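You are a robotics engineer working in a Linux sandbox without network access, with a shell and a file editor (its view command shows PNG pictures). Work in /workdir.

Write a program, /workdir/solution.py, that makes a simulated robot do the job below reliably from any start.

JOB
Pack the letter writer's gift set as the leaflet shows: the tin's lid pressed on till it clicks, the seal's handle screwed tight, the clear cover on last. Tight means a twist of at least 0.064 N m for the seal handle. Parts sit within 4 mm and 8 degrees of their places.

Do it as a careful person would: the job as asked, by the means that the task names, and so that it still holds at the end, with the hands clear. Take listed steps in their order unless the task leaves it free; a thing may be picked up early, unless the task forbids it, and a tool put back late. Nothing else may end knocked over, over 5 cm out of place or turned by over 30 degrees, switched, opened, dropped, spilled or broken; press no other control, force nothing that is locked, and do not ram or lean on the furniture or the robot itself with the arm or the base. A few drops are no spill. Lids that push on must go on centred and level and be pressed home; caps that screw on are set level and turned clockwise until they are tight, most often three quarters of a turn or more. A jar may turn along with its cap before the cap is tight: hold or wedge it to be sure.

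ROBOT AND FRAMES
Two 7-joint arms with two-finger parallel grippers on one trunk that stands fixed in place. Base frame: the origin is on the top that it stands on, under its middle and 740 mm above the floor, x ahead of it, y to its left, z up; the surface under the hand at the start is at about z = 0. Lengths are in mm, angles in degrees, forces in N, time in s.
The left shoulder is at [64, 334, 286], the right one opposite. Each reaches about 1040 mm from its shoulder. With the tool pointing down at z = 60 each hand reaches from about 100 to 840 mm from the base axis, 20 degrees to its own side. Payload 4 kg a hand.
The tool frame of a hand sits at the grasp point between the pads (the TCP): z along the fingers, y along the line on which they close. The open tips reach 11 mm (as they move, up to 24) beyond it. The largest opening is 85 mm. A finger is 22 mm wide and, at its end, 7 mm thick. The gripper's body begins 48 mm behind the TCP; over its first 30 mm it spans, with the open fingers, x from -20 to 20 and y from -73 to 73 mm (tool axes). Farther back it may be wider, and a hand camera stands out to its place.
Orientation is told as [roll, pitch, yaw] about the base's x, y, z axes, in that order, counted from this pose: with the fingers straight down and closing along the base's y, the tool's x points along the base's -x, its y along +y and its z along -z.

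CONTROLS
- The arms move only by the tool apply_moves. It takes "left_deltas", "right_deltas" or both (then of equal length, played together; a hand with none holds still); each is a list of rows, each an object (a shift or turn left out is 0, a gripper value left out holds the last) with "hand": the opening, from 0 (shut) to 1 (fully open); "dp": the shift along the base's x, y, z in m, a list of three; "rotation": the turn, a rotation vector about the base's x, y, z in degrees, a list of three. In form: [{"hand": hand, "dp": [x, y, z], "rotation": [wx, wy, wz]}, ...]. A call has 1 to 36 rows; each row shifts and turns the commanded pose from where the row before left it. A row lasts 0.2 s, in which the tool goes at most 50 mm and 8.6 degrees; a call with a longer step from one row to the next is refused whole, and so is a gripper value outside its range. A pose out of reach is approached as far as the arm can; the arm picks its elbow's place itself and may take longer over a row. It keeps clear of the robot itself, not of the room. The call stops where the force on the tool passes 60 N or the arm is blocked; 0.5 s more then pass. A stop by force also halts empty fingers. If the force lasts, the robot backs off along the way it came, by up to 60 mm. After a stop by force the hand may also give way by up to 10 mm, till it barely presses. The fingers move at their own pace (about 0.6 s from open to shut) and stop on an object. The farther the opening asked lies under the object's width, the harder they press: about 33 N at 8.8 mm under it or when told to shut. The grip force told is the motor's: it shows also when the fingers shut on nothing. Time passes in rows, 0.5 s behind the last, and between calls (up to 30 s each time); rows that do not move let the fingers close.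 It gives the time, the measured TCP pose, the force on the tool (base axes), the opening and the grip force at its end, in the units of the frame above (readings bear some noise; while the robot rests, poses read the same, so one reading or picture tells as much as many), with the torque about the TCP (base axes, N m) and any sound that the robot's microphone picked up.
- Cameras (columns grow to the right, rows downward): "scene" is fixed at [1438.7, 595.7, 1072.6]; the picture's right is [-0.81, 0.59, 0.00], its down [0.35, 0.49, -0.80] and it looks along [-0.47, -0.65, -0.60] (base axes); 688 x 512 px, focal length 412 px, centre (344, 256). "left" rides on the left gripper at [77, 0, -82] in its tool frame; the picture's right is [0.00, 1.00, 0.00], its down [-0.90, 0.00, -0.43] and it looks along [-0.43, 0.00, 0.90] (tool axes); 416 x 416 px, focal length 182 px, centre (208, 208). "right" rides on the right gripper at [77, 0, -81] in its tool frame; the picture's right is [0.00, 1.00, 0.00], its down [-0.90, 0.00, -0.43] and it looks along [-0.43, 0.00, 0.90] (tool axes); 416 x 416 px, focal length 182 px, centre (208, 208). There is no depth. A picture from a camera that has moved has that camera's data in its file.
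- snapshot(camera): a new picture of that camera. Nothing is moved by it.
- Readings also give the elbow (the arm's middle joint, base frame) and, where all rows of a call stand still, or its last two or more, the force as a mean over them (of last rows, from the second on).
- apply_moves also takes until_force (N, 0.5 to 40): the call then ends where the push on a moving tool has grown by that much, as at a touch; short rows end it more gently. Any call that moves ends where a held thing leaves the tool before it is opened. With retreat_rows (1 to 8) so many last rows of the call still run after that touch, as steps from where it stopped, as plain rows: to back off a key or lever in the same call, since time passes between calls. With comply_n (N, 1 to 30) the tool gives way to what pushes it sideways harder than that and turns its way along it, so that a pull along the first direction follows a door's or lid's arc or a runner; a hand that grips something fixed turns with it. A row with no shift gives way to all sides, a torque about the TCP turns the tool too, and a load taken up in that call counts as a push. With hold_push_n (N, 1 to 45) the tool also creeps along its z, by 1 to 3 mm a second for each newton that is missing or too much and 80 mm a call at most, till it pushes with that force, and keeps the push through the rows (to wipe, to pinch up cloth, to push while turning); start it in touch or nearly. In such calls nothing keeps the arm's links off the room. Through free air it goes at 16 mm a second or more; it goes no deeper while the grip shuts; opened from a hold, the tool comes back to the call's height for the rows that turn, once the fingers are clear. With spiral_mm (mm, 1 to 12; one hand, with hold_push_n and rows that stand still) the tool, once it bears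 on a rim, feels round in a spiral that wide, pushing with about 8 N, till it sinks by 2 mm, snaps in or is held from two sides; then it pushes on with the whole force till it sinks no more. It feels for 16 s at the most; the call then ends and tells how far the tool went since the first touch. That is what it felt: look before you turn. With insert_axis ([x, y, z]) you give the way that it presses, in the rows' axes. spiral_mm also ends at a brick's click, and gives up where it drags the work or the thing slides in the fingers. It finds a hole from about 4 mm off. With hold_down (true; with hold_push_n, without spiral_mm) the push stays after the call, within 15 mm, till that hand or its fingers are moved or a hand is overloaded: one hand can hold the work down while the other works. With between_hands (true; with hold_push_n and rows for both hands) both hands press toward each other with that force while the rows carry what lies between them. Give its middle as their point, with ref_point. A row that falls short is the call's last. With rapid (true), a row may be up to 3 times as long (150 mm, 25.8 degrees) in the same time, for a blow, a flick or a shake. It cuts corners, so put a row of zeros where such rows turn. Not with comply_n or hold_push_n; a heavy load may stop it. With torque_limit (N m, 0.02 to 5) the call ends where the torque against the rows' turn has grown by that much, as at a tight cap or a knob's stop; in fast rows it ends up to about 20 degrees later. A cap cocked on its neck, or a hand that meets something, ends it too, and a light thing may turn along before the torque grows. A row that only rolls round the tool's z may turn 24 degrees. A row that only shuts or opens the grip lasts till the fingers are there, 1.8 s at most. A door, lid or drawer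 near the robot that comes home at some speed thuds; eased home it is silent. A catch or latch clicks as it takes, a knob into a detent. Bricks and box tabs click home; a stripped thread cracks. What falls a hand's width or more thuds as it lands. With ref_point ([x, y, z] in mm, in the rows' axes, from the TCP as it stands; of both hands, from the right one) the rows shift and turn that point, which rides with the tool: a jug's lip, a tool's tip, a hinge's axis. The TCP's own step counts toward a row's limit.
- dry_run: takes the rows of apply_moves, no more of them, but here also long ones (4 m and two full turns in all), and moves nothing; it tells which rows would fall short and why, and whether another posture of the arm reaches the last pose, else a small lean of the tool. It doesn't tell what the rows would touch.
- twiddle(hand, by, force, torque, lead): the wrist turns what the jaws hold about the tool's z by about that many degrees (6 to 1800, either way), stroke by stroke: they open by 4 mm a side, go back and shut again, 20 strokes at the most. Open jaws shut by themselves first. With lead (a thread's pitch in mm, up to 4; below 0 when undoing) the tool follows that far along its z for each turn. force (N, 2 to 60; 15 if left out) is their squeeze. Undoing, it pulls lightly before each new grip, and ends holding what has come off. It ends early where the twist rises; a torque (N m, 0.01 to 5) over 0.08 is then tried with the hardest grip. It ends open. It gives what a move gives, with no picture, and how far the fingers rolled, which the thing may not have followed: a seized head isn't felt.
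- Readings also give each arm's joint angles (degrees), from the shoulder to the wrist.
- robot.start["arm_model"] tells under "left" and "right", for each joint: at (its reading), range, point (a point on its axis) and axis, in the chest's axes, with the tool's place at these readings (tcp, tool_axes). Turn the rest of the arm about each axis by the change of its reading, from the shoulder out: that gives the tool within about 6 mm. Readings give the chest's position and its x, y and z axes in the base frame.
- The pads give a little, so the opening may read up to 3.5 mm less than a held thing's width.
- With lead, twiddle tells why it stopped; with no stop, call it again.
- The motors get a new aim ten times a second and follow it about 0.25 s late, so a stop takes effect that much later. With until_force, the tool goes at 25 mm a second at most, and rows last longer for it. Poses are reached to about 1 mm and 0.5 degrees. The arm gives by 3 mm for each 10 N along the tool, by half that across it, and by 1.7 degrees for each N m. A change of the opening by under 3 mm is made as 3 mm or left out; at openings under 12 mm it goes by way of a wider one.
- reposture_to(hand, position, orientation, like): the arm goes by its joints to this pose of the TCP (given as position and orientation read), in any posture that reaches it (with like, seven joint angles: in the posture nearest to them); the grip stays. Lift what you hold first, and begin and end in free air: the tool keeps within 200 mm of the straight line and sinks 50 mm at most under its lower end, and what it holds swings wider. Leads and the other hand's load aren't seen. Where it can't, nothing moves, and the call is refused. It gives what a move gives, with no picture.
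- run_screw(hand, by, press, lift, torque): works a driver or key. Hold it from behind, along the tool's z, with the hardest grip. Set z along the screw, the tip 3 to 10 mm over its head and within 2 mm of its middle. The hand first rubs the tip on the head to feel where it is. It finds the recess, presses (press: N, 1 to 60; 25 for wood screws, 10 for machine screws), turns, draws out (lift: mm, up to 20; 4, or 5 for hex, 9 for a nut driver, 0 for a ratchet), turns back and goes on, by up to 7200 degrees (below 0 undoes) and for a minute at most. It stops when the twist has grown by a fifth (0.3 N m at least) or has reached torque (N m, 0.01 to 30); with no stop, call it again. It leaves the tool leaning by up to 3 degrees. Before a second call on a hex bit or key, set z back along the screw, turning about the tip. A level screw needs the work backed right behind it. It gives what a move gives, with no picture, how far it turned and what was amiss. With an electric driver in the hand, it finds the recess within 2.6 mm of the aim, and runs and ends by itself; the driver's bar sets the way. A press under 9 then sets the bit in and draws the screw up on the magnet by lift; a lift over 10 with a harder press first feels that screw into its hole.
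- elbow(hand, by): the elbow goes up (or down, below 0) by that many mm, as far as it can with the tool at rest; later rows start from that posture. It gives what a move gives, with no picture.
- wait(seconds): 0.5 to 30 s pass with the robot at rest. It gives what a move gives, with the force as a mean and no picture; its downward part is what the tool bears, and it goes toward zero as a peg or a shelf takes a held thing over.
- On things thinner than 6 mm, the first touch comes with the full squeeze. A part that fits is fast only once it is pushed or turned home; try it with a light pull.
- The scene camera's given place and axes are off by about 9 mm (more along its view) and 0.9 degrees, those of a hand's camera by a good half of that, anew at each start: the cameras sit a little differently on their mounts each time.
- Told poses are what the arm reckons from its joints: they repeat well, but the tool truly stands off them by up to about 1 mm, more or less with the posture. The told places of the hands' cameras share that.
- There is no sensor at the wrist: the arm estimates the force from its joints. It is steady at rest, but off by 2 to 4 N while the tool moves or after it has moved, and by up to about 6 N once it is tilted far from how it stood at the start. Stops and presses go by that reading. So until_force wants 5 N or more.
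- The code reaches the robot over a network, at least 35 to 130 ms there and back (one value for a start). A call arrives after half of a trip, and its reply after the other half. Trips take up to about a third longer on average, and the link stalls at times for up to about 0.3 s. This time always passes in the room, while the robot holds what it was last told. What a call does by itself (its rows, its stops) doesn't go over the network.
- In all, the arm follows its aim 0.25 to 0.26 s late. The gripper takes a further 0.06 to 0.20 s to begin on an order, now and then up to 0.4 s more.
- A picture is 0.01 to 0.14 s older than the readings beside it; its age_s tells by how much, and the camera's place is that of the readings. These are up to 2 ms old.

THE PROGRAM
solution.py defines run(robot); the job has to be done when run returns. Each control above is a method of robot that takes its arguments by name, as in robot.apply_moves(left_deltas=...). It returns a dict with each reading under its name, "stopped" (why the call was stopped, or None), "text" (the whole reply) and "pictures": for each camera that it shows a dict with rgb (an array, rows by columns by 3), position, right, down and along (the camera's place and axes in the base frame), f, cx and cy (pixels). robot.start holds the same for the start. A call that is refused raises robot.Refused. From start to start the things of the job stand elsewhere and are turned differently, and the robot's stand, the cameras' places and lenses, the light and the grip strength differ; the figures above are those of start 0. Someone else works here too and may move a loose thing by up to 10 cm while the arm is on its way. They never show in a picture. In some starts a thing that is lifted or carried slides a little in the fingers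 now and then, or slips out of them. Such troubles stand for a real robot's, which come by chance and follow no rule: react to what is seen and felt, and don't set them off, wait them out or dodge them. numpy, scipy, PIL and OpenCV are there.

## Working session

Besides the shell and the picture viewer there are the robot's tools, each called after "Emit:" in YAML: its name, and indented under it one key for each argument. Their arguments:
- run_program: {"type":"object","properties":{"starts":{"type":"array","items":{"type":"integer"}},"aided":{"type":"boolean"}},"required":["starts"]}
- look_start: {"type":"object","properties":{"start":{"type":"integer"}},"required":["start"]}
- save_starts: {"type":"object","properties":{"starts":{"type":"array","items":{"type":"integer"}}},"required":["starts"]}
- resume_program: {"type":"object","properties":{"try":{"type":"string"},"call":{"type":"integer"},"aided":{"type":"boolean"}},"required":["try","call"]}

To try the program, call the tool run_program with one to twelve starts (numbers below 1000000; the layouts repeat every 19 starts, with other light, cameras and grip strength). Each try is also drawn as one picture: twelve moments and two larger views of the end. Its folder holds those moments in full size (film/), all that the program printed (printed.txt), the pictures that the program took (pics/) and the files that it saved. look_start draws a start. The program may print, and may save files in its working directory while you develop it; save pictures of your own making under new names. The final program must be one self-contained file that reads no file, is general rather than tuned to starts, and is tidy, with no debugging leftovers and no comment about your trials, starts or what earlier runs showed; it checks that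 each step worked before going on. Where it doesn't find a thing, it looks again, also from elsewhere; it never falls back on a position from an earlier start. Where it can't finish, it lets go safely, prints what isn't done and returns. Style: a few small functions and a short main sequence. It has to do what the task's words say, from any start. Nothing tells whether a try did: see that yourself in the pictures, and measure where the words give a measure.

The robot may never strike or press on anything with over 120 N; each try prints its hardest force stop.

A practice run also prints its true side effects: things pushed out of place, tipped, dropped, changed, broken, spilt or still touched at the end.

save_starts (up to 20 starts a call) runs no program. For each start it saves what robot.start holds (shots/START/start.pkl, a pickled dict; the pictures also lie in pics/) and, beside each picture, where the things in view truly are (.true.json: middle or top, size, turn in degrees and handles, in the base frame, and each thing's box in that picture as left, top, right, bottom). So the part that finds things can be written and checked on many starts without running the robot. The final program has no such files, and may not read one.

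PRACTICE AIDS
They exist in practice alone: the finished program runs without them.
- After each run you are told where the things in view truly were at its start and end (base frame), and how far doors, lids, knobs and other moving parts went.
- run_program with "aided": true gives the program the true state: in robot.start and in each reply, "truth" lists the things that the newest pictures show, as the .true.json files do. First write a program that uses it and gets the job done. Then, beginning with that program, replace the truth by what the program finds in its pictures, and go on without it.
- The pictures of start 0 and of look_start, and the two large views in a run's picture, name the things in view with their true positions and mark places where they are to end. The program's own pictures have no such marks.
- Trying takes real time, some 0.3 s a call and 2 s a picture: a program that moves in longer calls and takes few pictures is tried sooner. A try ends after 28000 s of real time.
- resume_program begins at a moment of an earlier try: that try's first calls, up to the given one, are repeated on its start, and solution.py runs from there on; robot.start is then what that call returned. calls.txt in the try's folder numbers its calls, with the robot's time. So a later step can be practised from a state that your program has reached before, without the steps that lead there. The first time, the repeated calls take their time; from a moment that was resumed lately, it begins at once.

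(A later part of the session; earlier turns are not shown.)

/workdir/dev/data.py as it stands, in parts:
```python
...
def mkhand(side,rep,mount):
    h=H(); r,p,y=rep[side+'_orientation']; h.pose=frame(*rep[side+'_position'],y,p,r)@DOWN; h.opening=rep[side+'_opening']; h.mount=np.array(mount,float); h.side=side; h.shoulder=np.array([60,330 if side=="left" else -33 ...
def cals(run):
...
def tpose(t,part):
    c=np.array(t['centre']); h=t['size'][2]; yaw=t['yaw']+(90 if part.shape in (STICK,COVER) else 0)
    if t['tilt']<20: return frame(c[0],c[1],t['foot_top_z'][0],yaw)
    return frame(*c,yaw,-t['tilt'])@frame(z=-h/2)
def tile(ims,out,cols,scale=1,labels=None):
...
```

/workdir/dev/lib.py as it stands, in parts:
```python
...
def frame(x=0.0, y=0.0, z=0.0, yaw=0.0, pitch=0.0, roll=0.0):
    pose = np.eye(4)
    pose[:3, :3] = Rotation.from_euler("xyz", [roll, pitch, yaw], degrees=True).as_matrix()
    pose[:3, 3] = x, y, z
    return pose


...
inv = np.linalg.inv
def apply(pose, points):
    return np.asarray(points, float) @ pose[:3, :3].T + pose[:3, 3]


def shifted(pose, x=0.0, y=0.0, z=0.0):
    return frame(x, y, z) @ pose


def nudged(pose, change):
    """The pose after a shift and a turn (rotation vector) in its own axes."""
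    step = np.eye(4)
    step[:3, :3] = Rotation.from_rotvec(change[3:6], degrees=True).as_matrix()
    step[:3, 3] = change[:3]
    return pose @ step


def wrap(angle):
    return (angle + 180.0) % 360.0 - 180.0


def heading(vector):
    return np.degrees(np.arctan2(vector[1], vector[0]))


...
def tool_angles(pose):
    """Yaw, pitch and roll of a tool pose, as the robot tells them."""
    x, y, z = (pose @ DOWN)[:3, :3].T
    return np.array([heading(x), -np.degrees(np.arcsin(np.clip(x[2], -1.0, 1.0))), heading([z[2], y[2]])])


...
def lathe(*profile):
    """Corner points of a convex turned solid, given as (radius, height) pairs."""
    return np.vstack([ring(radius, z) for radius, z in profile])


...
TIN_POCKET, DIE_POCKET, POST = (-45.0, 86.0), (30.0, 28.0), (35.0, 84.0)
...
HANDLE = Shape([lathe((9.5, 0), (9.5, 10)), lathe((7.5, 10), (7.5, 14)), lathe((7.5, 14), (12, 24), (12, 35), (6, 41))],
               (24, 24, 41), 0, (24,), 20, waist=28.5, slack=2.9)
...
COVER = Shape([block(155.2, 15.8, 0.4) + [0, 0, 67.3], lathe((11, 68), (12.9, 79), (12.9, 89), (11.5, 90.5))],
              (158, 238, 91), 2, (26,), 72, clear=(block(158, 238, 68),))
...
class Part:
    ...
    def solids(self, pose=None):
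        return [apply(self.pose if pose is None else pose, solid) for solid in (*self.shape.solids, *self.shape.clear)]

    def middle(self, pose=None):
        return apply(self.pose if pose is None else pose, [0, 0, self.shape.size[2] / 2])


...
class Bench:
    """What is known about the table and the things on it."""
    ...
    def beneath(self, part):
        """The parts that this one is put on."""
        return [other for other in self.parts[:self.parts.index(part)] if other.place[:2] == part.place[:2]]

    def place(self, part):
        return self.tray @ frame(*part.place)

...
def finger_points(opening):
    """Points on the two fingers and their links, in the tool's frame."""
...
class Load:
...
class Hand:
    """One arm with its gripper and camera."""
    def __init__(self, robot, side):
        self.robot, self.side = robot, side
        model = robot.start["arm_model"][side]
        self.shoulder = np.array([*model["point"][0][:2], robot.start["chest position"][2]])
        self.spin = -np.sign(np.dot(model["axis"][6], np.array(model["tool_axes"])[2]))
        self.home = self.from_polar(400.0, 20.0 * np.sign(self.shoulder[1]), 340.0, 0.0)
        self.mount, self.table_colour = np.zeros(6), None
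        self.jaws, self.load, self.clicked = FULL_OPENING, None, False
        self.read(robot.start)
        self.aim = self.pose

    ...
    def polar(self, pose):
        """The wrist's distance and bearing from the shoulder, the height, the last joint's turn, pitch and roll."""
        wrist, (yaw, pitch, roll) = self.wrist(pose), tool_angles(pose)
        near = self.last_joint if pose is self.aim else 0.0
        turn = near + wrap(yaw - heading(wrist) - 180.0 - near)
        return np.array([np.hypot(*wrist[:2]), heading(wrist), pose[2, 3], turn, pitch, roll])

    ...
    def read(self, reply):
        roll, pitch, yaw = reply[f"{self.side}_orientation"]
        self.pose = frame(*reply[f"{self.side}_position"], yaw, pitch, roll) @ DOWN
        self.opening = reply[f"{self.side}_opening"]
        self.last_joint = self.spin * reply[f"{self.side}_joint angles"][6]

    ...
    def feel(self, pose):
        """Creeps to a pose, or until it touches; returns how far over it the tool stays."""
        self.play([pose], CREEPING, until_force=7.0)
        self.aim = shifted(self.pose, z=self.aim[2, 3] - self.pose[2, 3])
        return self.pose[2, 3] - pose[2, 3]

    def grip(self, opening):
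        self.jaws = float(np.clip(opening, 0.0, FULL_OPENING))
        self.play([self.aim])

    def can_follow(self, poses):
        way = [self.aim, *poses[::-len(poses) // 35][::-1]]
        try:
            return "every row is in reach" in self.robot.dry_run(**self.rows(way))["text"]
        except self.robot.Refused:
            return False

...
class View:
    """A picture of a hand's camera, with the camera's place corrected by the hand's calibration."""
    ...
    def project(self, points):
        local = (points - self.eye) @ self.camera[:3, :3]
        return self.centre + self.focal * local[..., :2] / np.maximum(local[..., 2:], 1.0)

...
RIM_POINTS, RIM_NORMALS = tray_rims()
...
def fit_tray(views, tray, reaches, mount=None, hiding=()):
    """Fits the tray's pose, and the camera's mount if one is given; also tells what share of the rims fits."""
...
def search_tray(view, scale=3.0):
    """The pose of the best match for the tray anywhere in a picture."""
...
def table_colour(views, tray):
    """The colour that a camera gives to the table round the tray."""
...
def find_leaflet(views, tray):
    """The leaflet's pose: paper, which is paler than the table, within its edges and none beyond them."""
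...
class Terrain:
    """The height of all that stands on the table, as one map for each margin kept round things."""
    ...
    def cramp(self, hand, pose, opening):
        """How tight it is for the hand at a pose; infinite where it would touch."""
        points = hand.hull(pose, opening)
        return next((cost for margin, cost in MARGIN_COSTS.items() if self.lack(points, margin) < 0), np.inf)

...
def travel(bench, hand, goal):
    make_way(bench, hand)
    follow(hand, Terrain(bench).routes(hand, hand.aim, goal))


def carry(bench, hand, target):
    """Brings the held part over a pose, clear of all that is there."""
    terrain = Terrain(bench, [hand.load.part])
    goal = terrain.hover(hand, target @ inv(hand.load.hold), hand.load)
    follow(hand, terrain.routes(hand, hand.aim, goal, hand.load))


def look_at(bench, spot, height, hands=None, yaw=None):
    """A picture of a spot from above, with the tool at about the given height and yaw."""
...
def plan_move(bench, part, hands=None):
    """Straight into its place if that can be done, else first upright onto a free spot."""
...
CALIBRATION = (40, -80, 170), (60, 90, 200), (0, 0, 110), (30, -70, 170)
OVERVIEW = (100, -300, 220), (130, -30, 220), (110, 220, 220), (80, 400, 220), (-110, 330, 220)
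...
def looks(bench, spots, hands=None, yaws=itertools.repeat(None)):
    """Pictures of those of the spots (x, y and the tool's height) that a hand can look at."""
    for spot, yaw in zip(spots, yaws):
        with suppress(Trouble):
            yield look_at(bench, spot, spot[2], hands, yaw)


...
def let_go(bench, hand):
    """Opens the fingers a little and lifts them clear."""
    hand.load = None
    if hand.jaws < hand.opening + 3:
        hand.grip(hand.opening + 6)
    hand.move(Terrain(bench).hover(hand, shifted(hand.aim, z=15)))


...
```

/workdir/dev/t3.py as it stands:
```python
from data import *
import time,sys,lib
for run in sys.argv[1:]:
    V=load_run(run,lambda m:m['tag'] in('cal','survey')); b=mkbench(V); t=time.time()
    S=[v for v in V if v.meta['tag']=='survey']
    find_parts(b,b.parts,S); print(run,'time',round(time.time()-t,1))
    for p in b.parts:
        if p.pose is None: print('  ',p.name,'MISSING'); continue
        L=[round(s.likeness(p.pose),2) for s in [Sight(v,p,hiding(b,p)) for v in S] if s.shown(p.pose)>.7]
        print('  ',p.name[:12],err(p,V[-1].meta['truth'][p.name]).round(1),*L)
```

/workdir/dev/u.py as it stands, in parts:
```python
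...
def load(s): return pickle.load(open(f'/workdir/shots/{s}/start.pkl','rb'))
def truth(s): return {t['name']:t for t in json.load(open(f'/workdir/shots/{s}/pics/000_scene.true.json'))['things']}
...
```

```bash
cd /workdir/dev; cat > t13.py <<'E'
from data import *
import time,pickle
T=pickle.load(open('trays.pkl','rb'))
class R:
    def __init__(s,st): s.start=st
ims=[]
for s in range(19):
    st=u.load(s); r=R(st); b=Bench([Hand(r,k) for k in ('left','right')]); t=time.time()
    out=[]
    for h in reversed(b.hands):
        v=View(st['pictures'][h.side],h); p=search_tray(v); tr,_,share=fit_tray([v],p,(6,4,2.5,1.5),hiding=[apply(p@frame(*POST),lathe((14,20),(14,62)))])
        out.append(f"{h.side} {tr[:2,3].round(0)} {heading(tr[:,0]):.1f} sh={share:.2f}")
        if h.side=='right':
            h.table_colour=table_colour([v],tr); L=find_leaflet([v],tr); l=inv(tr)@L; out.append(f"leaf {l[:2,3].round(0)} {heading(l[:,1])-90:.1f}")
            im=v.rgb.copy(); c=v.project(apply(L,[[0,-210,0],[0,210,0],[0,210,150],[0,-210,150]])); cv2.polylines(im,[c.astype(np.int32)],True,(255,0,0),1)
            for q in v.project(apply(tr,RIM_POINTS)): im[int(np.clip(q[1],0,415)),int(np.clip(q[0],0,415))]=(0,255,0)
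            ims.append(im[:330])
    print(s,np.round(T[s],1),*out,round(time.time()-t,1),sep=' | ')
tile(ims,'a.png',5,0.75,list(range(19)))
E
python3 t13.py; python3 t3.py 008 009_start15
```

```text
0 | [ 4.228e+02  3.600e+00  2.360e+01 -2.000e-01] | right [423.   4.] -0.2 sh=0.89 | leaf [-146.  -46.] 0.7 | left [427.  10.] 4.0 sh=0.27 | 1.3
1 | [ 4.212e+02 -2.000e-01  2.250e+01 -0.000e+00] | right [421.   0.] -0.1 sh=0.96 | leaf [-162.   17.] 1.8 | left [425.   4.] 0.1 sh=0.98 | 1.2
2 | [ 442.7 -129.8   14.5   44.1] | right [ 442. -131.] 44.1 sh=0.62 | leaf [-126.  -30.] -2.5 | left [ 439. -133.] 44.5 sh=0.75 | 1.2
3 | [ 421.5 -104.6   20.     0. ] | right [ 422. -105.] 0.0 sh=1.00 | leaf [-156.  110.] 4.6 | left [864. 314.] 168.0 sh=0.04 | 1.2
4 | [ 431.8 -127.2   24.3   45.4] | right [ 432. -126.] 44.9 sh=0.72 | leaf [-138.  -88.] 1.1 | left [ 438. -127.] 44.9 sh=0.93 | 1.2
5 | [ 4.201e+02 -4.400e+00  2.280e+01  1.000e-01] | right [420.  -4.] 0.0 sh=0.90 | leaf [-164.  -10.] 3.2 | left [586. 453.] 0.1 sh=0.10 | 1.2
6 | [ 436.  -126.    17.    45.4] | right [ 435. -126.] 45.0 sh=0.94 | leaf [-118.  -66.] -5.7 | left [ 444. -131.] 44.8 sh=0.85 | 1.2
7 | [ 436.3 -132.8   10.6   45.1] | right [ 434. -132.] 44.7 sh=0.54 | leaf [-138.  -21.] -5.7 | left [ 440. -136.] 44.1 sh=0.56 | 1.2
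8 | [4.191e+02 3.100e+00 2.440e+01 3.000e-01] | right [421.   3.] 0.2 sh=0.80 | leaf [-152.  -43.] -1.8 | left [510. 710.] 100.0 sh=0.02 | 1.2
9 | [ 429.6 -130.4   22.8   45. ] | right [ 430. -130.] 44.7 sh=0.89 | leaf [-112.  -66.] 2.5 | left [ 440. -132.] 44.8 sh=0.81 | 1.2
10 | [4.185e+02 2.600e+00 2.470e+01 2.000e-01] | right [419.   4.] 0.1 sh=0.56 | leaf [-154.    8.] -0.7 | left [418.  11.] -0.1 sh=0.72 | 1.2
11 | [ 452.4 -127.3   10.5   44.6] | right [ 450. -127.] 44.3 sh=0.56 | leaf [-108.   87.] -3.2 | left [ 441. -126.] 44.7 sh=0.65 | 1.2
12 | [ 4.188e+02 -9.830e+01  1.500e+01  1.000e-01] | right [419. -99.] 0.1 sh=0.64 | leaf [-152.   54.] -3.6 | left [864. 228.] 160.0 sh=0.06 | 1.2
13 | [423.7  -3.5  22.3  -0. ] | right [424.  -3.] -0.1 sh=0.91 | leaf [-140.  -20.] 2.5 | left [425.  -1.] -0.2 sh=1.00 | 1.2
14 | [413.7   2.2  15.9   0.5] | right [414.  -0.] 0.4 sh=0.77 | leaf [-140.    8.] 2.5 | left [426.  -4.] -0.2 sh=0.98 | 1.2
15 | [4.193e+02 1.500e+00 1.520e+01 2.000e-01] | right [419.   1.] 0.2 sh=0.68 | leaf [-164.  -51.] 0.7 | left [421.  -3.] 0.1 sh=0.90 | 1.3
16 | [ 440.6 -129.1   22.3   45.3] | right [ 441. -129.] 45.0 sh=0.96 | leaf [-144.  -55.] -2.9 | left [ 442. -136.] 44.6 sh=0.55 | 1.4
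17 | [ 4.195e+02 -3.100e+00  2.860e+01  4.000e-01] | right [420.  -0.] 0.1 sh=0.40 | leaf [-156.  -13.] 5.0 | left [422.   6.] 0.0 sh=0.87 | 1.3
18 | [4.219e+02 1.300e+00 1.920e+01 1.000e-01] | right [422.   1.] 0.1 sh=0.97 | leaf [-138.   43.] 5.0 | left [635.  51.] -179.9 sh=0.18 | 1.4
008 time 10.5
   red wax stic [ 0.1  0.6 -0.5  0.3] 0.97 0.97
   gold wax sti [-0.   0.4 -0.5  0.4] 0.99 0.96 1.0
   purple wax s [ 0.6  0.3 -0.5 -0.3] 0.99 0.95
   white wax st [ 0.1 -0.1 -0.5  0.5] 0.83 0.83 0.83
   blue ink bot [ 2.4  1.2 -0.   1.4]
   green ink bo [0.2 0.8 0.  0.4] 0.93 0.93 0.97
   black ink bo [0.  0.4 0.  0.1] 0.85 0.79
   orange ink b [ 0.6  0.3 -0.  -0. ] 1.0 0.84
   seal die [0.5 0.4 0.  1.3] 0.97 0.92 0.99
   nib tin [ 0.4 -0.3 -0.   0. ] 0.37 0.71 0.77 0.77
   seal handle [ 0.9 -0.5 -0.4  0.5] 0.91 0.96 0.93 0.84
   tin lid [-0.3  0.8 -0.   0. ] 0.88 0.92 0.97
   teal tape ro [ 0.8 -0.8 -0.5  0. ] 0.96 0.9
   pink tape ro [ 1.2 -0.6 -0.5  0. ] 1.0 0.98
   yellow tape roll MISSING
   clear cover [ 0.9 -0.5 -0.5 -0.5] 0.96 0.91
009_start15 time 10.3
   red wax stic [ 0.6  0.6 -0.5 -0.2] 0.96 0.97 0.95
   gold wax sti [ 0.1  0.7 -0.5  0.1] 0.98 0.98
   purple wax s [-0.4  0.5 -0.5  0.3] 0.94 0.92
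   white wax st [ 0.3  0.9 -0.5  0.3] 0.8 0.99 0.82
   blue ink bot [-0.2  0.8  0.  -2. ] 0.9 0.95
   green ink bo [-0.8 -1.7 -0.  10.9] 0.95 0.88
   black ink bo [-0.   0.  -0.   4.5] 0.73 0.71 0.71
   orange ink b [-0.2  0.4  0.   2.4] 0.63 0.78 0.92
   seal die [-1.5  0.7  0.  -0.2] 0.98 0.95
   nib tin [-1.4 -0.5 -0.   0. ] 0.63 0.72
   seal handle [-0.1  0.5 -0.4  0.1] 0.94 0.9
   tin lid [-1.7  0.3 -0.   0. ] 0.66 0.93
   teal tape ro [-0.7  0.7 -0.5  0. ] 1.0
   pink tape ro [-1.   0.5 -0.5  0. ] 1.0 0.95
   yellow tape  [-1.   1.3 -0.5  0. ] 1.0
   clear cover [-0.6  0.7 -0.5  0.2] 0.86
```

View /workdir/pics/a.png

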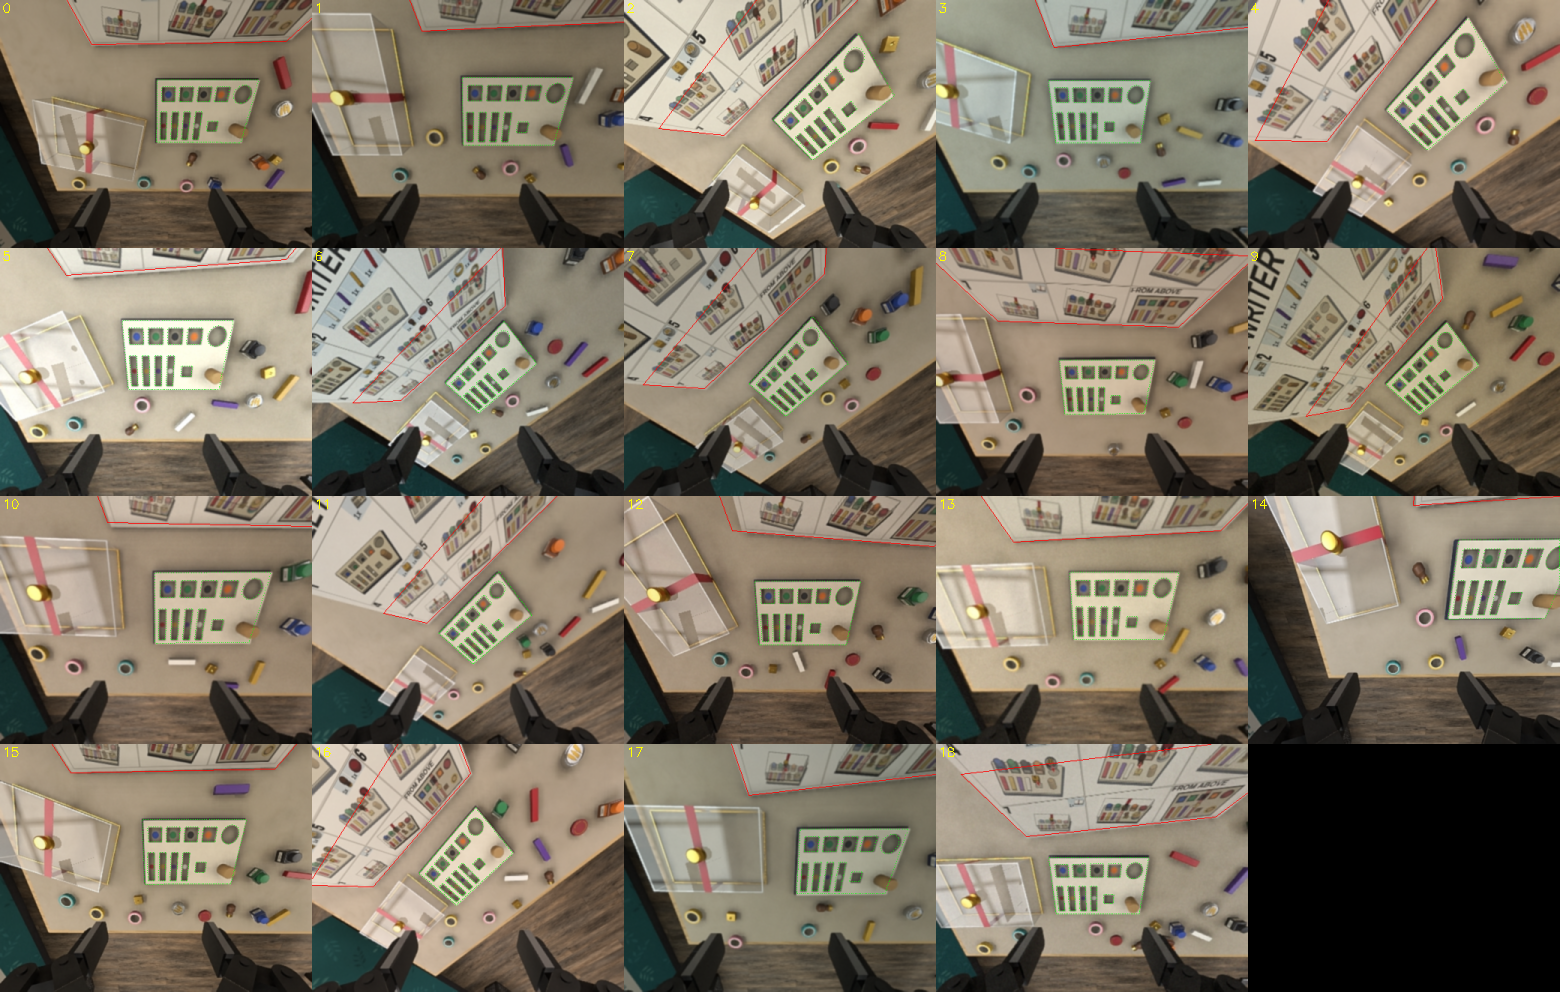

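```bash
cd /workdir/dev; cat > t14.py <<'E'
from data import *
import time,pickle,sys,lib,copy
T=pickle.load(open('trays.pkl','rb'))
class R:
    class Refused(Exception): pass
    def __init__(s,st):
        s.start=st; s.rep={k:v for k,v in st.items() if k not in('pictures','arm_model')}; s.rep['text']=''; s.rows=0; s.calls=0; s.hands={}
    def dry_run(s,**kw):
        (k,rows),=kw.items(); assert len(rows)<=36,len(rows)
        return {'text':'every row is in reach'}
    def apply_moves(s,**kw):
        k=[k for k in kw if 'deltas' in k][0]; side=k.split('_')[0]; h=s.hands[side]; P=h.pose.copy(); assert 1<=len(kw[k])<=36
        q=h.last_joint; 
        for r in kw[k]:
            assert np.linalg.norm(r['dp'])<=0.05 and np.linalg.norm(r['rotation'])<=8.6,r
            P[:3,3]+=np.array(r['dp'])*1000; P[:3,:3]=Rotation.from_rotvec(r['rotation'],degrees=True).as_matrix()@P[:3,:3]
            q=q+wrap(h.polar(P)[3]-q); assert abs(q)<172,q
        s.rows+=len(kw[k]); s.calls+=1
        y,p,r_=tool_angles(P); s.rep[side+'_position']=P[:3,3].tolist(); s.rep[side+'_orientation']=[r_,p,y]; s.rep[side+'_joint angles']=[0]*6+[q*h.spin]
        s.rep[side+'_opening']=max(kw[k][-1]['hand']*85,getattr(s,'w',0))
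        return dict(s.rep)
Hand.look=lambda s:None
for s in map(int,sys.argv[1:]):
    st=u.load(s); r=R(st); b=Bench([Hand(r,k) for k in ('left','right')]); r.hands={h.side:h for h in b.hands}; t=time.time()
    h=b.hands[1]; v=View(st['pictures']['right'],h); b.tray=frame(T[s][0],T[s][1],0,T[s][3]); h.table_colour=table_colour([v],b.tray); b.leaflet=find_leaflet([v],b.tray)
    out=[]
    for hand in b.hands:
        outward = heading(b.tray[:3, 3] - hand.shoulder) + 180.0
        yaws = outward + np.sign(hand.last_joint) * np.array([100, 35, -30, -95])
        spots = apply(b.tray, np.multiply(CALIBRATION, [1, -np.sign(hand.shoulder[1]), 1]))
        out.append([(round(hand.pose[2,3]),round(hand.last_joint)) for _ in looks(b,spots,[hand],yaws)])
    out.append(len(list(looks(b,apply(b.tray,OVERVIEW))))); out.append(r.rows)
    print(s,*out,round(time.time()-t,1))
    tr={k.replace('small ',''):v for k,v in u.truth(s).items()}
    for p in b.parts:
        if p.name in tr: p.pose=tpose(tr[p.name],p)
        else: print('  no truth',p.name)
    for p in b.parts:
        if p.pose is None: continue
        for att in range(4):
            t=time.time(); r0=r.rows
            try:
                plan=plan_move(b,p); t1=time.time()-t
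                e=p.middle(); look_at(b,e,150 if p.shape is COVER else 75+e[2],[plan.hand],tool_angles(plan.grasp)[0]); zl=plan.hand.pose[2,3]-e[2]
                plan=plan_move(b,p,[plan.hand]); hand=plan.hand
                hand.jaws=plan.width+10; tips = apply(plan.grasp, finger_points(plan.width))[:, 2].min()
                travel(b, hand, shifted(plan.grasp, z=np.vstack(p.solids())[:, 2].max() + 8 - tips)); hand.feel(plan.grasp); r.w=plan.width; hand.grip(plan.width-9)
                cr=Terrain(b,[p]).cramp(hand,plan.grasp,plan.width+10); q0=hand.last_joint
                hold=inv(plan.grasp)@p.pose; hand.load=Load(p,plan.width,hold,hold); carry(b,hand,plan.target); end=plan.target@inv(hold); hand.feel(end); r.w=0
                cr2=Terrain(b,[p,*b.beneath(p)]).cramp(hand,end,plan.width+6)
                let_go(b,hand); p.pose=plan.target; p.packed=plan.direct
                if not plan.direct and p.shape is not HANDLE or cr>1 or cr2>1.7 or abs(tool_angles(plan.grasp)[1])>1 and plan.direct or zl>80 and p.shape is not COVER or plan.width==70 or p.shape is HANDLE and not plan.direct:
                    print(f'   {p.name[:12]:12} {hand.side[0]} w={plan.width} direct={plan.direct} lean={tool_angles(plan.grasp)[1]:.0f}/{tool_angles(end)[1]:.0f} q={q0:.0f}/{hand.last_joint:.0f} cramp={cr}/{cr2} zl={zl:.0f} rows={r.rows-r0} t={t1:.1f}/{time.time()-t:.1f}')
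                if plan.direct: break
            except Trouble as e: print('   FAIL',p.name,e,p.pose[:3,3].round(0)); p.pose=b.place(p); p.packed=True; break
    print('   total rows',r.rows,'calls',r.calls)
E
(python3 t14.py 0 1 2 3 4 5 6 7 8 9 > /tmp/a.txt 2>&1 &  python3 t14.py 10 11 12 13 14 15 16 17 18 > /tmp/b.txt 2>&1; wait); cat /tmp/a.txt /tmp/b.txt
```

```text
0 [(170, 79), (200, 43), (110, -35), (170, -73)] [(170, -79), (200, -42), (110, 35), (170, 93)] 5 187 1.4
   red wax stic l w=15 direct=True lean=-0/-0 q=66/47 cramp=0.0/inf zl=115 rows=51 t=0.2/0.5
   gold wax sti l w=70 direct=True lean=-0/-0 q=-33/-45 cramp=0.0/0.4 zl=165 rows=70 t=0.2/0.5
   purple wax s l w=70 direct=True lean=-0/-0 q=-97/-47 cramp=0.0/0.4 zl=75 rows=50 t=0.1/0.5
   white wax st l w=70 direct=True lean=-0/-0 q=1/-50 cramp=0.0/0.4 zl=75 rows=56 t=0.2/0.5
   seal die     l w=24 direct=True lean=-0/-0 q=-21/-53 cramp=0.0/inf zl=75 rows=41 t=0.2/0.5
   seal handle  l w=24 direct=False lean=40/-44 q=31/79 cramp=0.4/0.0 zl=75 rows=58 t=0.2/0.6
   teal tape ro r w=42 direct=True lean=-0/-0 q=47/13 cramp=0.0/0.4 zl=115 rows=68 t=0.4/0.8
   total rows 1121 calls 153
1 [(170, -80), (200, -37), (110, 35), (170, 75)] [(170, -79), (200, -43), (110, 35), (170, 73)] 5 171 1.3
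   red wax stic l w=15 direct=True lean=-0/-0 q=37/47 cramp=0.0/inf zl=75 rows=84 t=0.2/0.5
   gold wax sti l w=70 direct=True lean=-0/-0 q=15/-44 cramp=0.0/0.4 zl=75 rows=56 t=0.1/0.5
   purple wax s l w=70 direct=True lean=-0/-0 q=-40/-47 cramp=0.4/0.4 zl=75 rows=43 t=0.2/0.5
   white wax st l w=70 direct=True lean=-0/-0 q=-73/-49 cramp=0.0/0.4 zl=75 rows=47 t=0.1/0.5
   seal die     l w=24 direct=True lean=-0/-0 q=-21/-52 cramp=0.0/inf zl=75 rows=33 t=0.2/0.5
   seal handle  l w=24 direct=False lean=-34/50 q=67/55 cramp=0.0/0.0 zl=75 rows=50 t=0.2/0.6
   yellow tape  r w=42 direct=True lean=-0/-0 q=58/14 cramp=0.0/0.4 zl=115 rows=53 t=0.4/0.9
   total rows 1154 calls 156
2 [(170, -92), (200, -45), (110, 34), (170, 81)] [(170, 76), (200, 27), (110, -36), (170, -77)] 5 142 1.4
   red wax stic r w=15 direct=True lean=-0/-0 q=50/26 cramp=0.0/inf zl=75 rows=44 t=0.2/0.6
   gold wax sti r w=70 direct=True lean=-0/-0 q=-1/-67 cramp=0.0/0.4 zl=75 rows=57 t=0.2/0.6
   purple wax s r w=70 direct=True lean=-0/-0 q=-47/-70 cramp=0.0/0.4 zl=75 rows=65 t=0.2/0.5
   white wax st l w=70 direct=True lean=-0/-0 q=-65/1 cramp=0.0/0.4 zl=75 rows=63 t=0.2/0.6
   green ink bo r w=30 direct=True lean=-0/-0 q=3/-65 cramp=0.0/0.0 zl=115 rows=57 t=0.2/0.6
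   seal die     l w=24 direct=True lean=-0/-0 q=-37/2 cramp=0.0/inf zl=75 rows=68 t=0.2/0.6
   seal handle  l w=24 direct=False lean=-42/42 q=93/49 cramp=0.0/0.0 zl=75 rows=54 t=0.3/0.8
   total rows 1132 calls 155
3 [(170, 79), (200, 40), (110, -34), (170, -91)] [(170, 82), (200, 35), (110, -36), (170, -75)] 5 177 1.3
   red wax stic l w=15 direct=True lean=-0/-0 q=1/54 cramp=0.0/inf zl=75 rows=63 t=0.2/0.5
   gold wax sti l w=70 direct=True lean=-0/-0 q=6/-38 cramp=0.0/0.4 zl=75 rows=56 t=0.2/0.5
   purple wax s l w=70 direct=True lean=-0/-0 q=34/-40 cramp=0.0/0.4 zl=75 rows=49 t=0.1/0.5
   white wax st l w=70 direct=True lean=-0/-0 q=13/-41 cramp=0.0/0.4 zl=75 rows=50 t=0.2/0.5
   seal die     r w=24 direct=True lean=-0/-0 q=-18/57 cramp=0.0/inf zl=75 rows=43 t=0.2/0.5
   seal handle  l w=24 direct=False lean=-34/50 q=39/48 cramp=0.0/0.0 zl=75 rows=63 t=0.3/0.7
   total rows 1225 calls 158
4 [(170, -92), (200, -46), (110, 34), (170, 81)] [(170, -81), (200, -56), (110, 36), (170, 91)] 5 145 1.3
   red wax stic r w=15 direct=True lean=-0/-0 q=66/27 cramp=0.0/inf zl=75 rows=42 t=0.2/0.6
   gold wax sti l w=70 direct=True lean=-0/-0 q=18/3 cramp=0.0/0.4 zl=75 rows=67 t=0.2/0.6
   purple wax s l w=70 direct=True lean=-0/-0 q=-31/3 cramp=0.0/0.4 zl=75 rows=62 t=0.2/0.6
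   white wax st l w=70 direct=True lean=-0/-0 q=1/3 cramp=0.0/0.4 zl=75 rows=56 t=0.2/0.6
   green ink bo r w=30 direct=True lean=-30/-30 q=-50/90 cramp=5.0/0.0 zl=75 rows=75 t=0.2/0.5
   orange ink b r w=30 direct=True lean=-15/-15 q=-32/-65 cramp=0.0/0.0 zl=75 rows=102 t=0.2/0.6
   seal die     r w=24 direct=True lean=-0/-0 q=36/-78 cramp=0.0/inf zl=115 rows=52 t=0.2/0.5
   seal handle  l w=24 direct=False lean=-26/58 q=28/-92 cramp=0.0/0.0 zl=75 rows=67 t=0.2/0.7
   total rows 1240 calls 158
5 [(170, 79), (200, 42), (110, -35), (170, -93)] [(170, -79), (200, -43), (110, 35), (170, 73)] 5 187 1.3
   red wax stic r w=15 direct=True lean=-0/-0 q=-63/-30 cramp=0.0/inf zl=75 rows=79 t=0.2/0.5
   gold wax sti l w=70 direct=True lean=-0/-0 q=75/-44 cramp=0.0/0.4 zl=75 rows=66 t=0.2/0.5
   purple wax s l w=15 direct=True lean=-0/-0 q=-77/44 cramp=0.0/inf zl=75 rows=45 t=0.1/0.5
   white wax st l w=70 direct=True lean=-0/-0 q=80/-48 cramp=0.0/0.4 zl=75 rows=45 t=0.1/0.4
   green ink bo l w=30 direct=True lean=-15/-15 q=4/-34 cramp=0.0/0.0 zl=165 rows=87 t=0.2/0.5
   seal die     l w=24 direct=True lean=-0/-0 q=-55/-52 cramp=0.0/inf zl=75 rows=43 t=0.2/0.5
   seal handle  r w=24 direct=False lean=-34/50 q=-59/-36 cramp=0.0/0.0 zl=75 rows=65 t=0.3/0.7
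   teal tape ro r w=42 direct=True lean=-0/-0 q=41/14 cramp=0.0/0.4 zl=115 rows=70 t=0.4/0.9
   total rows 1214 calls 159
6 [(170, -92), (200, -46), (110, 34), (170, 81)] [(170, 76), (200, 26), (110, -36), (170, -77)] 5 142 1.2
   red wax stic r w=15 direct=True lean=-0/-0 q=83/27 cramp=0.0/inf zl=75 rows=59 t=0.2/0.5
   gold wax sti r w=70 direct=True lean=-0/-0 q=-80/-66 cramp=0.0/0.4 zl=75 rows=59 t=0.2/0.5
   purple wax s r w=70 direct=True lean=-0/-0 q=7/-69 cramp=0.0/0.4 zl=75 rows=47 t=0.1/0.5
   white wax st l w=70 direct=True lean=-0/-0 q=49/3 cramp=0.0/0.4 zl=75 rows=56 t=0.2/0.5
   green ink bo r w=30 direct=True lean=-15/-15 q=-69/-55 cramp=0.0/0.0 zl=75 rows=78 t=0.2/0.5
   seal die     r w=24 direct=True lean=-0/-0 q=1/-78 cramp=0.4/inf zl=115 rows=43 t=0.1/0.5
   seal handle  l w=24 direct=False lean=-42/42 q=87/52 cramp=0.4/0.0 zl=75 rows=52 t=0.3/0.7
   teal tape ro r w=42 direct=True lean=15/15 q=-12/-30 cramp=0.0/0.4 zl=75 rows=85 t=0.3/0.7
   total rows 1218 calls 159
7 [(170, -92), (200, -45), (110, 34), (170, 81)] [(170, 76), (200, 26), (110, -36), (170, -77)] 5 142 1.2
   red wax stic r w=70 direct=True lean=-0/-0 q=-87/-63 cramp=0.0/0.0 zl=75 rows=57 t=0.1/0.5
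   gold wax sti r w=70 direct=True lean=-0/-0 q=41/-66 cramp=0.0/0.4 zl=75 rows=61 t=0.2/0.5
   purple wax s r w=70 direct=True lean=-0/-0 q=39/-69 cramp=0.0/0.4 zl=75 rows=61 t=0.2/0.5
   white wax st r w=15 direct=True lean=15/15 q=83/22 cramp=0.0/inf zl=75 rows=75 t=0.2/0.5
   seal die     l w=24 direct=True lean=-0/-0 q=-8/3 cramp=0.0/inf zl=75 rows=33 t=0.2/0.5
   FAIL seal handle no hand can take it where it lies [666. -65.  10.]
   teal tape ro r w=42 direct=True lean=-0/-0 q=42/-54 cramp=0.0/0.4 zl=115 rows=85 t=0.3/0.8
   yellow tape  r w=42 direct=True lean=-0/-0 q=15/6 cramp=0.0/0.4 zl=115 rows=37 t=0.7/1.3
   total rows 1038 calls 139
8 [(170, 79), (200, 43), (110, -35), (170, -73)] [(170, -79), (200, -43), (110, 35), (170, 73)] 5 188 1.2
   red wax stic l w=15 direct=True lean=-0/-0 q=-78/48 cramp=0.0/inf zl=75 rows=56 t=0.1/0.5
   gold wax sti r w=70 direct=True lean=-0/-0 q=-53/56 cramp=0.0/0.4 zl=75 rows=95 t=0.2/0.6
   purple wax s l w=70 direct=True lean=-0/-0 q=-42/-46 cramp=0.0/0.4 zl=75 rows=80 t=0.2/0.5
   white wax st l w=70 direct=True lean=-0/-0 q=-72/-49 cramp=0.0/0.4 zl=75 rows=52 t=0.1/0.5
   black ink bo r w=30 direct=True lean=-0/-0 q=-43/44 cramp=0.0/0.0 zl=115 rows=80 t=0.2/0.5
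   seal die     l w=24 direct=True lean=-0/-0 q=-44/-52 cramp=0.0/inf zl=75 rows=37 t=0.2/0.5
   seal handle  l w=24 direct=False lean=-42/42 q=-71/-42 cramp=0.0/0.0 zl=75 rows=49 t=0.3/0.7
   teal tape ro r w=42 direct=True lean=-0/-0 q=19/14 cramp=0.0/0.4 zl=115 rows=69 t=0.3/0.7
   pink tape ro r w=42 direct=True lean=-0/-0 q=71/44 cramp=0.0/0.4 zl=115 rows=58 t=0.5/0.9
   total rows 1213 calls 158
9 [(170, -72), (200, -46), (110, 34), (170, 81)] [(170, 77), (200, 26), (110, -36), (170, -77)] 5 141 1.2
   red wax stic r w=15 direct=True lean=-0/-0 q=-86/27 cramp=0.0/inf zl=75 rows=52 t=0.2/0.5
   gold wax sti r w=70 direct=True lean=-0/-0 q=-34/-66 cramp=0.0/0.4 zl=75 rows=54 t=0.2/0.5
   purple wax s l w=70 direct=True lean=-0/-0 q=64/3 cramp=0.0/0.4 zl=75 rows=80 t=0.2/0.5
   white wax st l w=70 direct=True lean=-0/-0 q=77/3 cramp=0.0/0.4 zl=75 rows=41 t=0.2/0.5
   orange ink b l w=30 direct=True lean=-15/-15 q=49/10 cramp=0.4/0.0 zl=75 rows=102 t=0.2/0.5
   seal die     r w=24 direct=True lean=-0/-0 q=-28/-78 cramp=0.0/inf zl=75 rows=72 t=0.2/0.5
   seal handle  r w=24 direct=False lean=-34/50 q=86/-82 cramp=0.0/0.0 zl=75 rows=104 t=0.3/0.7
   yellow tape  r w=42 direct=True lean=15/15 q=11/-31 cramp=0.0/0.4 zl=75 rows=61 t=0.2/0.7
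   total rows 1311 calls 161
10 [(170, -80), (200, -37), (110, 35), (170, 75)] [(170, -79), (200, -42), (110, 35), (170, 73)] 5 171 1.3
   red wax stic l w=15 direct=True lean=-0/-0 q=72/48 cramp=0.0/inf zl=75 rows=61 t=0.2/0.5
   gold wax sti l w=70 direct=True lean=-0/-0 q=-77/-44 cramp=0.0/0.4 zl=75 rows=45 t=0.1/0.5
   purple wax s l w=70 direct=True lean=-0/-0 q=20/-46 cramp=0.0/0.4 zl=75 rows=41 t=0.1/0.5
   white wax st l w=70 direct=True lean=-0/-0 q=37/-49 cramp=0.0/0.4 zl=75 rows=42 t=0.2/0.5
   seal die     l w=24 direct=True lean=-0/-0 q=6/-52 cramp=0.0/inf zl=75 rows=36 t=0.2/0.5
   seal handle  l w=24 direct=False lean=-34/50 q=30/101 cramp=0.0/0.0 zl=75 rows=56 t=0.2/0.6
   yellow tape  r w=42 direct=True lean=-0/-0 q=15/-46 cramp=0.0/0.4 zl=115 rows=64 t=0.4/0.9
   total rows 1098 calls 153
11 [(170, -92), (200, -45), (110, 34), (170, 80)] [(170, 76), (200, 27), (110, -36), (170, -77)] 5 142 1.3
   red wax stic r w=15 direct=True lean=-0/-0 q=-82/27 cramp=0.0/inf zl=75 rows=58 t=0.2/0.5
   gold wax sti r w=70 direct=True lean=-0/-0 q=10/-66 cramp=0.0/0.4 zl=75 rows=60 t=0.2/0.5
   purple wax s r w=70 direct=True lean=-0/-0 q=4/-69 cramp=0.0/0.4 zl=75 rows=63 t=0.2/0.5
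   white wax st l w=70 direct=True lean=-0/-0 q=44/1 cramp=0.0/0.4 zl=75 rows=73 t=0.2/0.6
   blue ink bot r w=30 direct=True lean=-0/-0 q=-25/30 cramp=1.6/0.0 zl=115 rows=88 t=0.2/0.6
   seal die     l w=24 direct=True lean=-0/-0 q=-35/1 cramp=0.0/inf zl=75 rows=32 t=0.2/0.5
   seal handle  r w=24 direct=False lean=40/-44 q=81/84 cramp=0.0/0.0 zl=75 rows=69 t=0.3/0.8
   teal tape ro r w=42 direct=True lean=15/15 q=12/-29 cramp=0.0/0.4 zl=115 rows=72 t=0.2/0.7
   pink tape ro r w=42 direct=True lean=-0/-0 q=53/36 cramp=0.0/0.4 zl=115 rows=65 t=0.2/0.7
   total rows 1150 calls 155
12 [(170, -77), (200, -38), (110, 34), (170, 76)] [(170, -78), (200, -46), (110, 36), (170, 75)] 5 167 1.3
   red wax stic r w=15 direct=True lean=-0/-0 q=-37/-19 cramp=0.0/inf zl=75 rows=60 t=0.2/0.6
   gold wax sti l w=70 direct=True lean=-0/-0 q=24/-38 cramp=0.4/0.4 zl=75 rows=72 t=0.2/0.6
   purple wax s l w=70 direct=True lean=-0/-0 q=-4/-40 cramp=0.0/0.4 zl=75 rows=79 t=0.2/0.5
   white wax st r w=15 direct=True lean=-0/-0 q=-2/-29 cramp=0.0/inf zl=75 rows=73 t=0.2/0.5
   seal die     r w=24 direct=True lean=-0/-0 q=68/56 cramp=0.0/inf zl=75 rows=59 t=0.2/0.6
   seal handle  l w=24 direct=False lean=-26/58 q=-94/-94 cramp=1.6/0.0 zl=75 rows=42 t=0.2/0.5
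   teal tape ro r w=42 direct=True lean=-0/-0 q=25/21 cramp=0.0/0.4 zl=115 rows=67 t=0.4/0.9
   total rows 1207 calls 161
13 [(170, -80), (200, -37), (110, 35), (170, 75)] [(170, -79), (200, -43), (110, 35), (170, 73)] 5 170 1.3
   red wax stic l w=15 direct=True lean=-0/-0 q=-23/48 cramp=0.0/inf zl=75 rows=49 t=0.1/0.5
   gold wax sti l w=70 direct=True lean=-0/-0 q=-84/-44 cramp=0.0/0.4 zl=75 rows=52 t=0.2/0.5
   purple wax s l w=70 direct=True lean=-0/-0 q=-52/-47 cramp=0.0/0.4 zl=75 rows=56 t=0.2/0.5
   white wax st l w=70 direct=True lean=-0/-0 q=-76/-49 cramp=0.0/0.4 zl=75 rows=66 t=0.2/0.5
   green ink bo r w=30 direct=True lean=-0/-0 q=46/49 cramp=0.4/0.0 zl=115 rows=98 t=0.2/0.6
   seal die     l w=24 direct=True lean=-0/-0 q=-23/-52 cramp=0.0/inf zl=75 rows=38 t=0.2/0.5
   seal handle  l w=24 direct=False lean=-42/42 q=19/100 cramp=0.0/0.0 zl=75 rows=61 t=0.2/0.6
   yellow tape  r w=42 direct=True lean=-0/-0 q=29/-16 cramp=0.0/0.4 zl=115 rows=54 t=0.3/0.8
   total rows 1146 calls 155
14 [(170, -80), (200, -37), (110, 35), (170, 75)] [(170, -79), (200, -43), (110, 35), (170, 73)] 5 170 1.3
   red wax stic l w=15 direct=True lean=-0/-0 q=14/48 cramp=0.0/inf zl=75 rows=57 t=0.2/0.5
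   gold wax sti r w=15 direct=True lean=-0/-0 q=1/-34 cramp=0.0/inf zl=75 rows=91 t=0.2/0.6
   purple wax s r w=70 direct=True lean=-0/-0 q=84/53 cramp=0.0/0.4 zl=75 rows=49 t=0.2/0.5
   white wax st l w=70 direct=True lean=-0/-0 q=12/-48 cramp=0.0/0.4 zl=75 rows=65 t=0.2/0.5
   seal die     l w=24 direct=True lean=-0/-0 q=9/-52 cramp=0.0/inf zl=115 rows=38 t=0.2/0.6
   FAIL seal handle no hand can take it where it lies [ 414. -174.   10.]
   total rows 1035 calls 139
15 [(170, -80), (200, -37), (110, 35), (170, 75)] [(170, -79), (200, -43), (110, 35), (170, 73)] 5 172 1.3
   red wax stic l w=15 direct=True lean=-0/-0 q=89/48 cramp=0.0/inf zl=75 rows=59 t=0.2/0.5
   gold wax sti l w=70 direct=True lean=-0/-0 q=49/-44 cramp=0.0/0.4 zl=75 rows=51 t=0.2/0.5
   purple wax s l w=70 direct=True lean=-0/-0 q=49/-46 cramp=0.0/0.4 zl=75 rows=48 t=0.1/0.5
   white wax st l w=70 direct=True lean=-0/-0 q=40/-49 cramp=0.0/0.4 zl=75 rows=72 t=0.2/0.5
   seal die     r w=24 direct=True lean=-0/-0 q=-13/47 cramp=0.0/inf zl=75 rows=43 t=0.2/0.5
   seal handle  l w=24 direct=False lean=40/-44 q=40/80 cramp=0.0/0.0 zl=75 rows=68 t=0.3/0.7
   total rows 1152 calls 156
16 [(170, -92), (200, -45), (110, 34), (170, 81)] [(170, -81), (200, -55), (110, 36), (170, 91)] 5 145 1.3
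   red wax stic r w=70 direct=True lean=-0/-0 q=45/-63 cramp=0.0/0.0 zl=75 rows=40 t=0.2/0.5
   gold wax sti r w=15 direct=True lean=-15/-15 q=-83/21 cramp=0.0/inf zl=75 rows=79 t=0.1/0.5
   purple wax s l w=70 direct=True lean=-0/-0 q=-14/3 cramp=0.0/0.4 zl=75 rows=60 t=0.2/0.6
   white wax st l w=70 direct=True lean=-0/-0 q=38/3 cramp=0.0/0.4 zl=75 rows=36 t=0.2/0.5
   seal die     l w=24 direct=True lean=-0/-0 q=-17/3 cramp=0.0/inf zl=75 rows=52 t=0.2/0.5
   seal handle  r w=24 direct=False lean=40/-44 q=-26/-70 cramp=0.0/0.0 zl=75 rows=48 t=0.3/0.7
   yellow tape  r w=42 direct=True lean=-0/-0 q=21/6 cramp=0.4/0.4 zl=115 rows=47 t=0.2/0.6
   total rows 1195 calls 159
17 [(170, -80), (200, -37), (110, 35), (170, 75)] [(170, 80), (200, 37), (110, -35), (170, -75)] 5 168 1.2
   red wax stic l w=15 direct=True lean=-0/-0 q=26/48 cramp=0.0/inf zl=75 rows=51 t=0.1/0.5
   gold wax sti l w=70 direct=True lean=-0/-0 q=-69/-44 cramp=0.0/0.4 zl=75 rows=45 t=0.1/0.5
   purple wax s l w=70 direct=True lean=-0/-0 q=-79/-46 cramp=0.0/0.4 zl=75 rows=54 t=0.1/0.5
   white wax st r w=70 direct=True lean=15/15 q=1/60 cramp=0.0/0.4 zl=75 rows=94 t=0.2/0.5
   seal die     r w=24 direct=True lean=-0/-0 q=-11/48 cramp=0.0/inf zl=115 rows=50 t=0.2/0.5
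   seal handle  r w=24 direct=False lean=-42/42 q=-102/-49 cramp=0.4/0.0 zl=75 rows=73 t=0.3/0.7
   total rows 1231 calls 159
18 [(170, 79), (200, 42), (110, -35), (170, -73)] [(170, -79), (200, -42), (110, 35), (170, 73)] 5 183 1.2
   red wax stic r w=15 direct=True lean=-0/-0 q=8/-31 cramp=0.0/inf zl=75 rows=71 t=0.2/0.6
   gold wax sti l w=70 direct=True lean=-0/-0 q=-97/-44 cramp=0.0/0.4 zl=75 rows=88 t=0.2/0.5
   purple wax s l w=70 direct=True lean=-0/-0 q=64/-47 cramp=0.0/0.4 zl=75 rows=67 t=0.2/0.5
   white wax st l w=70 direct=True lean=-0/-0 q=-23/-49 cramp=0.0/0.4 zl=75 rows=53 t=0.1/0.5
   green ink bo r w=30 direct=True lean=-0/-0 q=-35/48 cramp=0.0/0.0 zl=115 rows=91 t=0.2/0.6
   seal die     l w=24 direct=True lean=-0/-0 q=-22/-52 cramp=0.0/inf zl=75 rows=38 t=0.2/0.5
   seal handle  l w=24 direct=False lean=40/-44 q=-46/-56 cramp=0.0/0.0 zl=75 rows=43 t=0.2/0.6
   teal tape ro r w=42 direct=True lean=-0/-0 q=-2/14 cramp=0.0/0.4 zl=115 rows=71 t=0.4/1.0
   total rows 1208 calls 158
```

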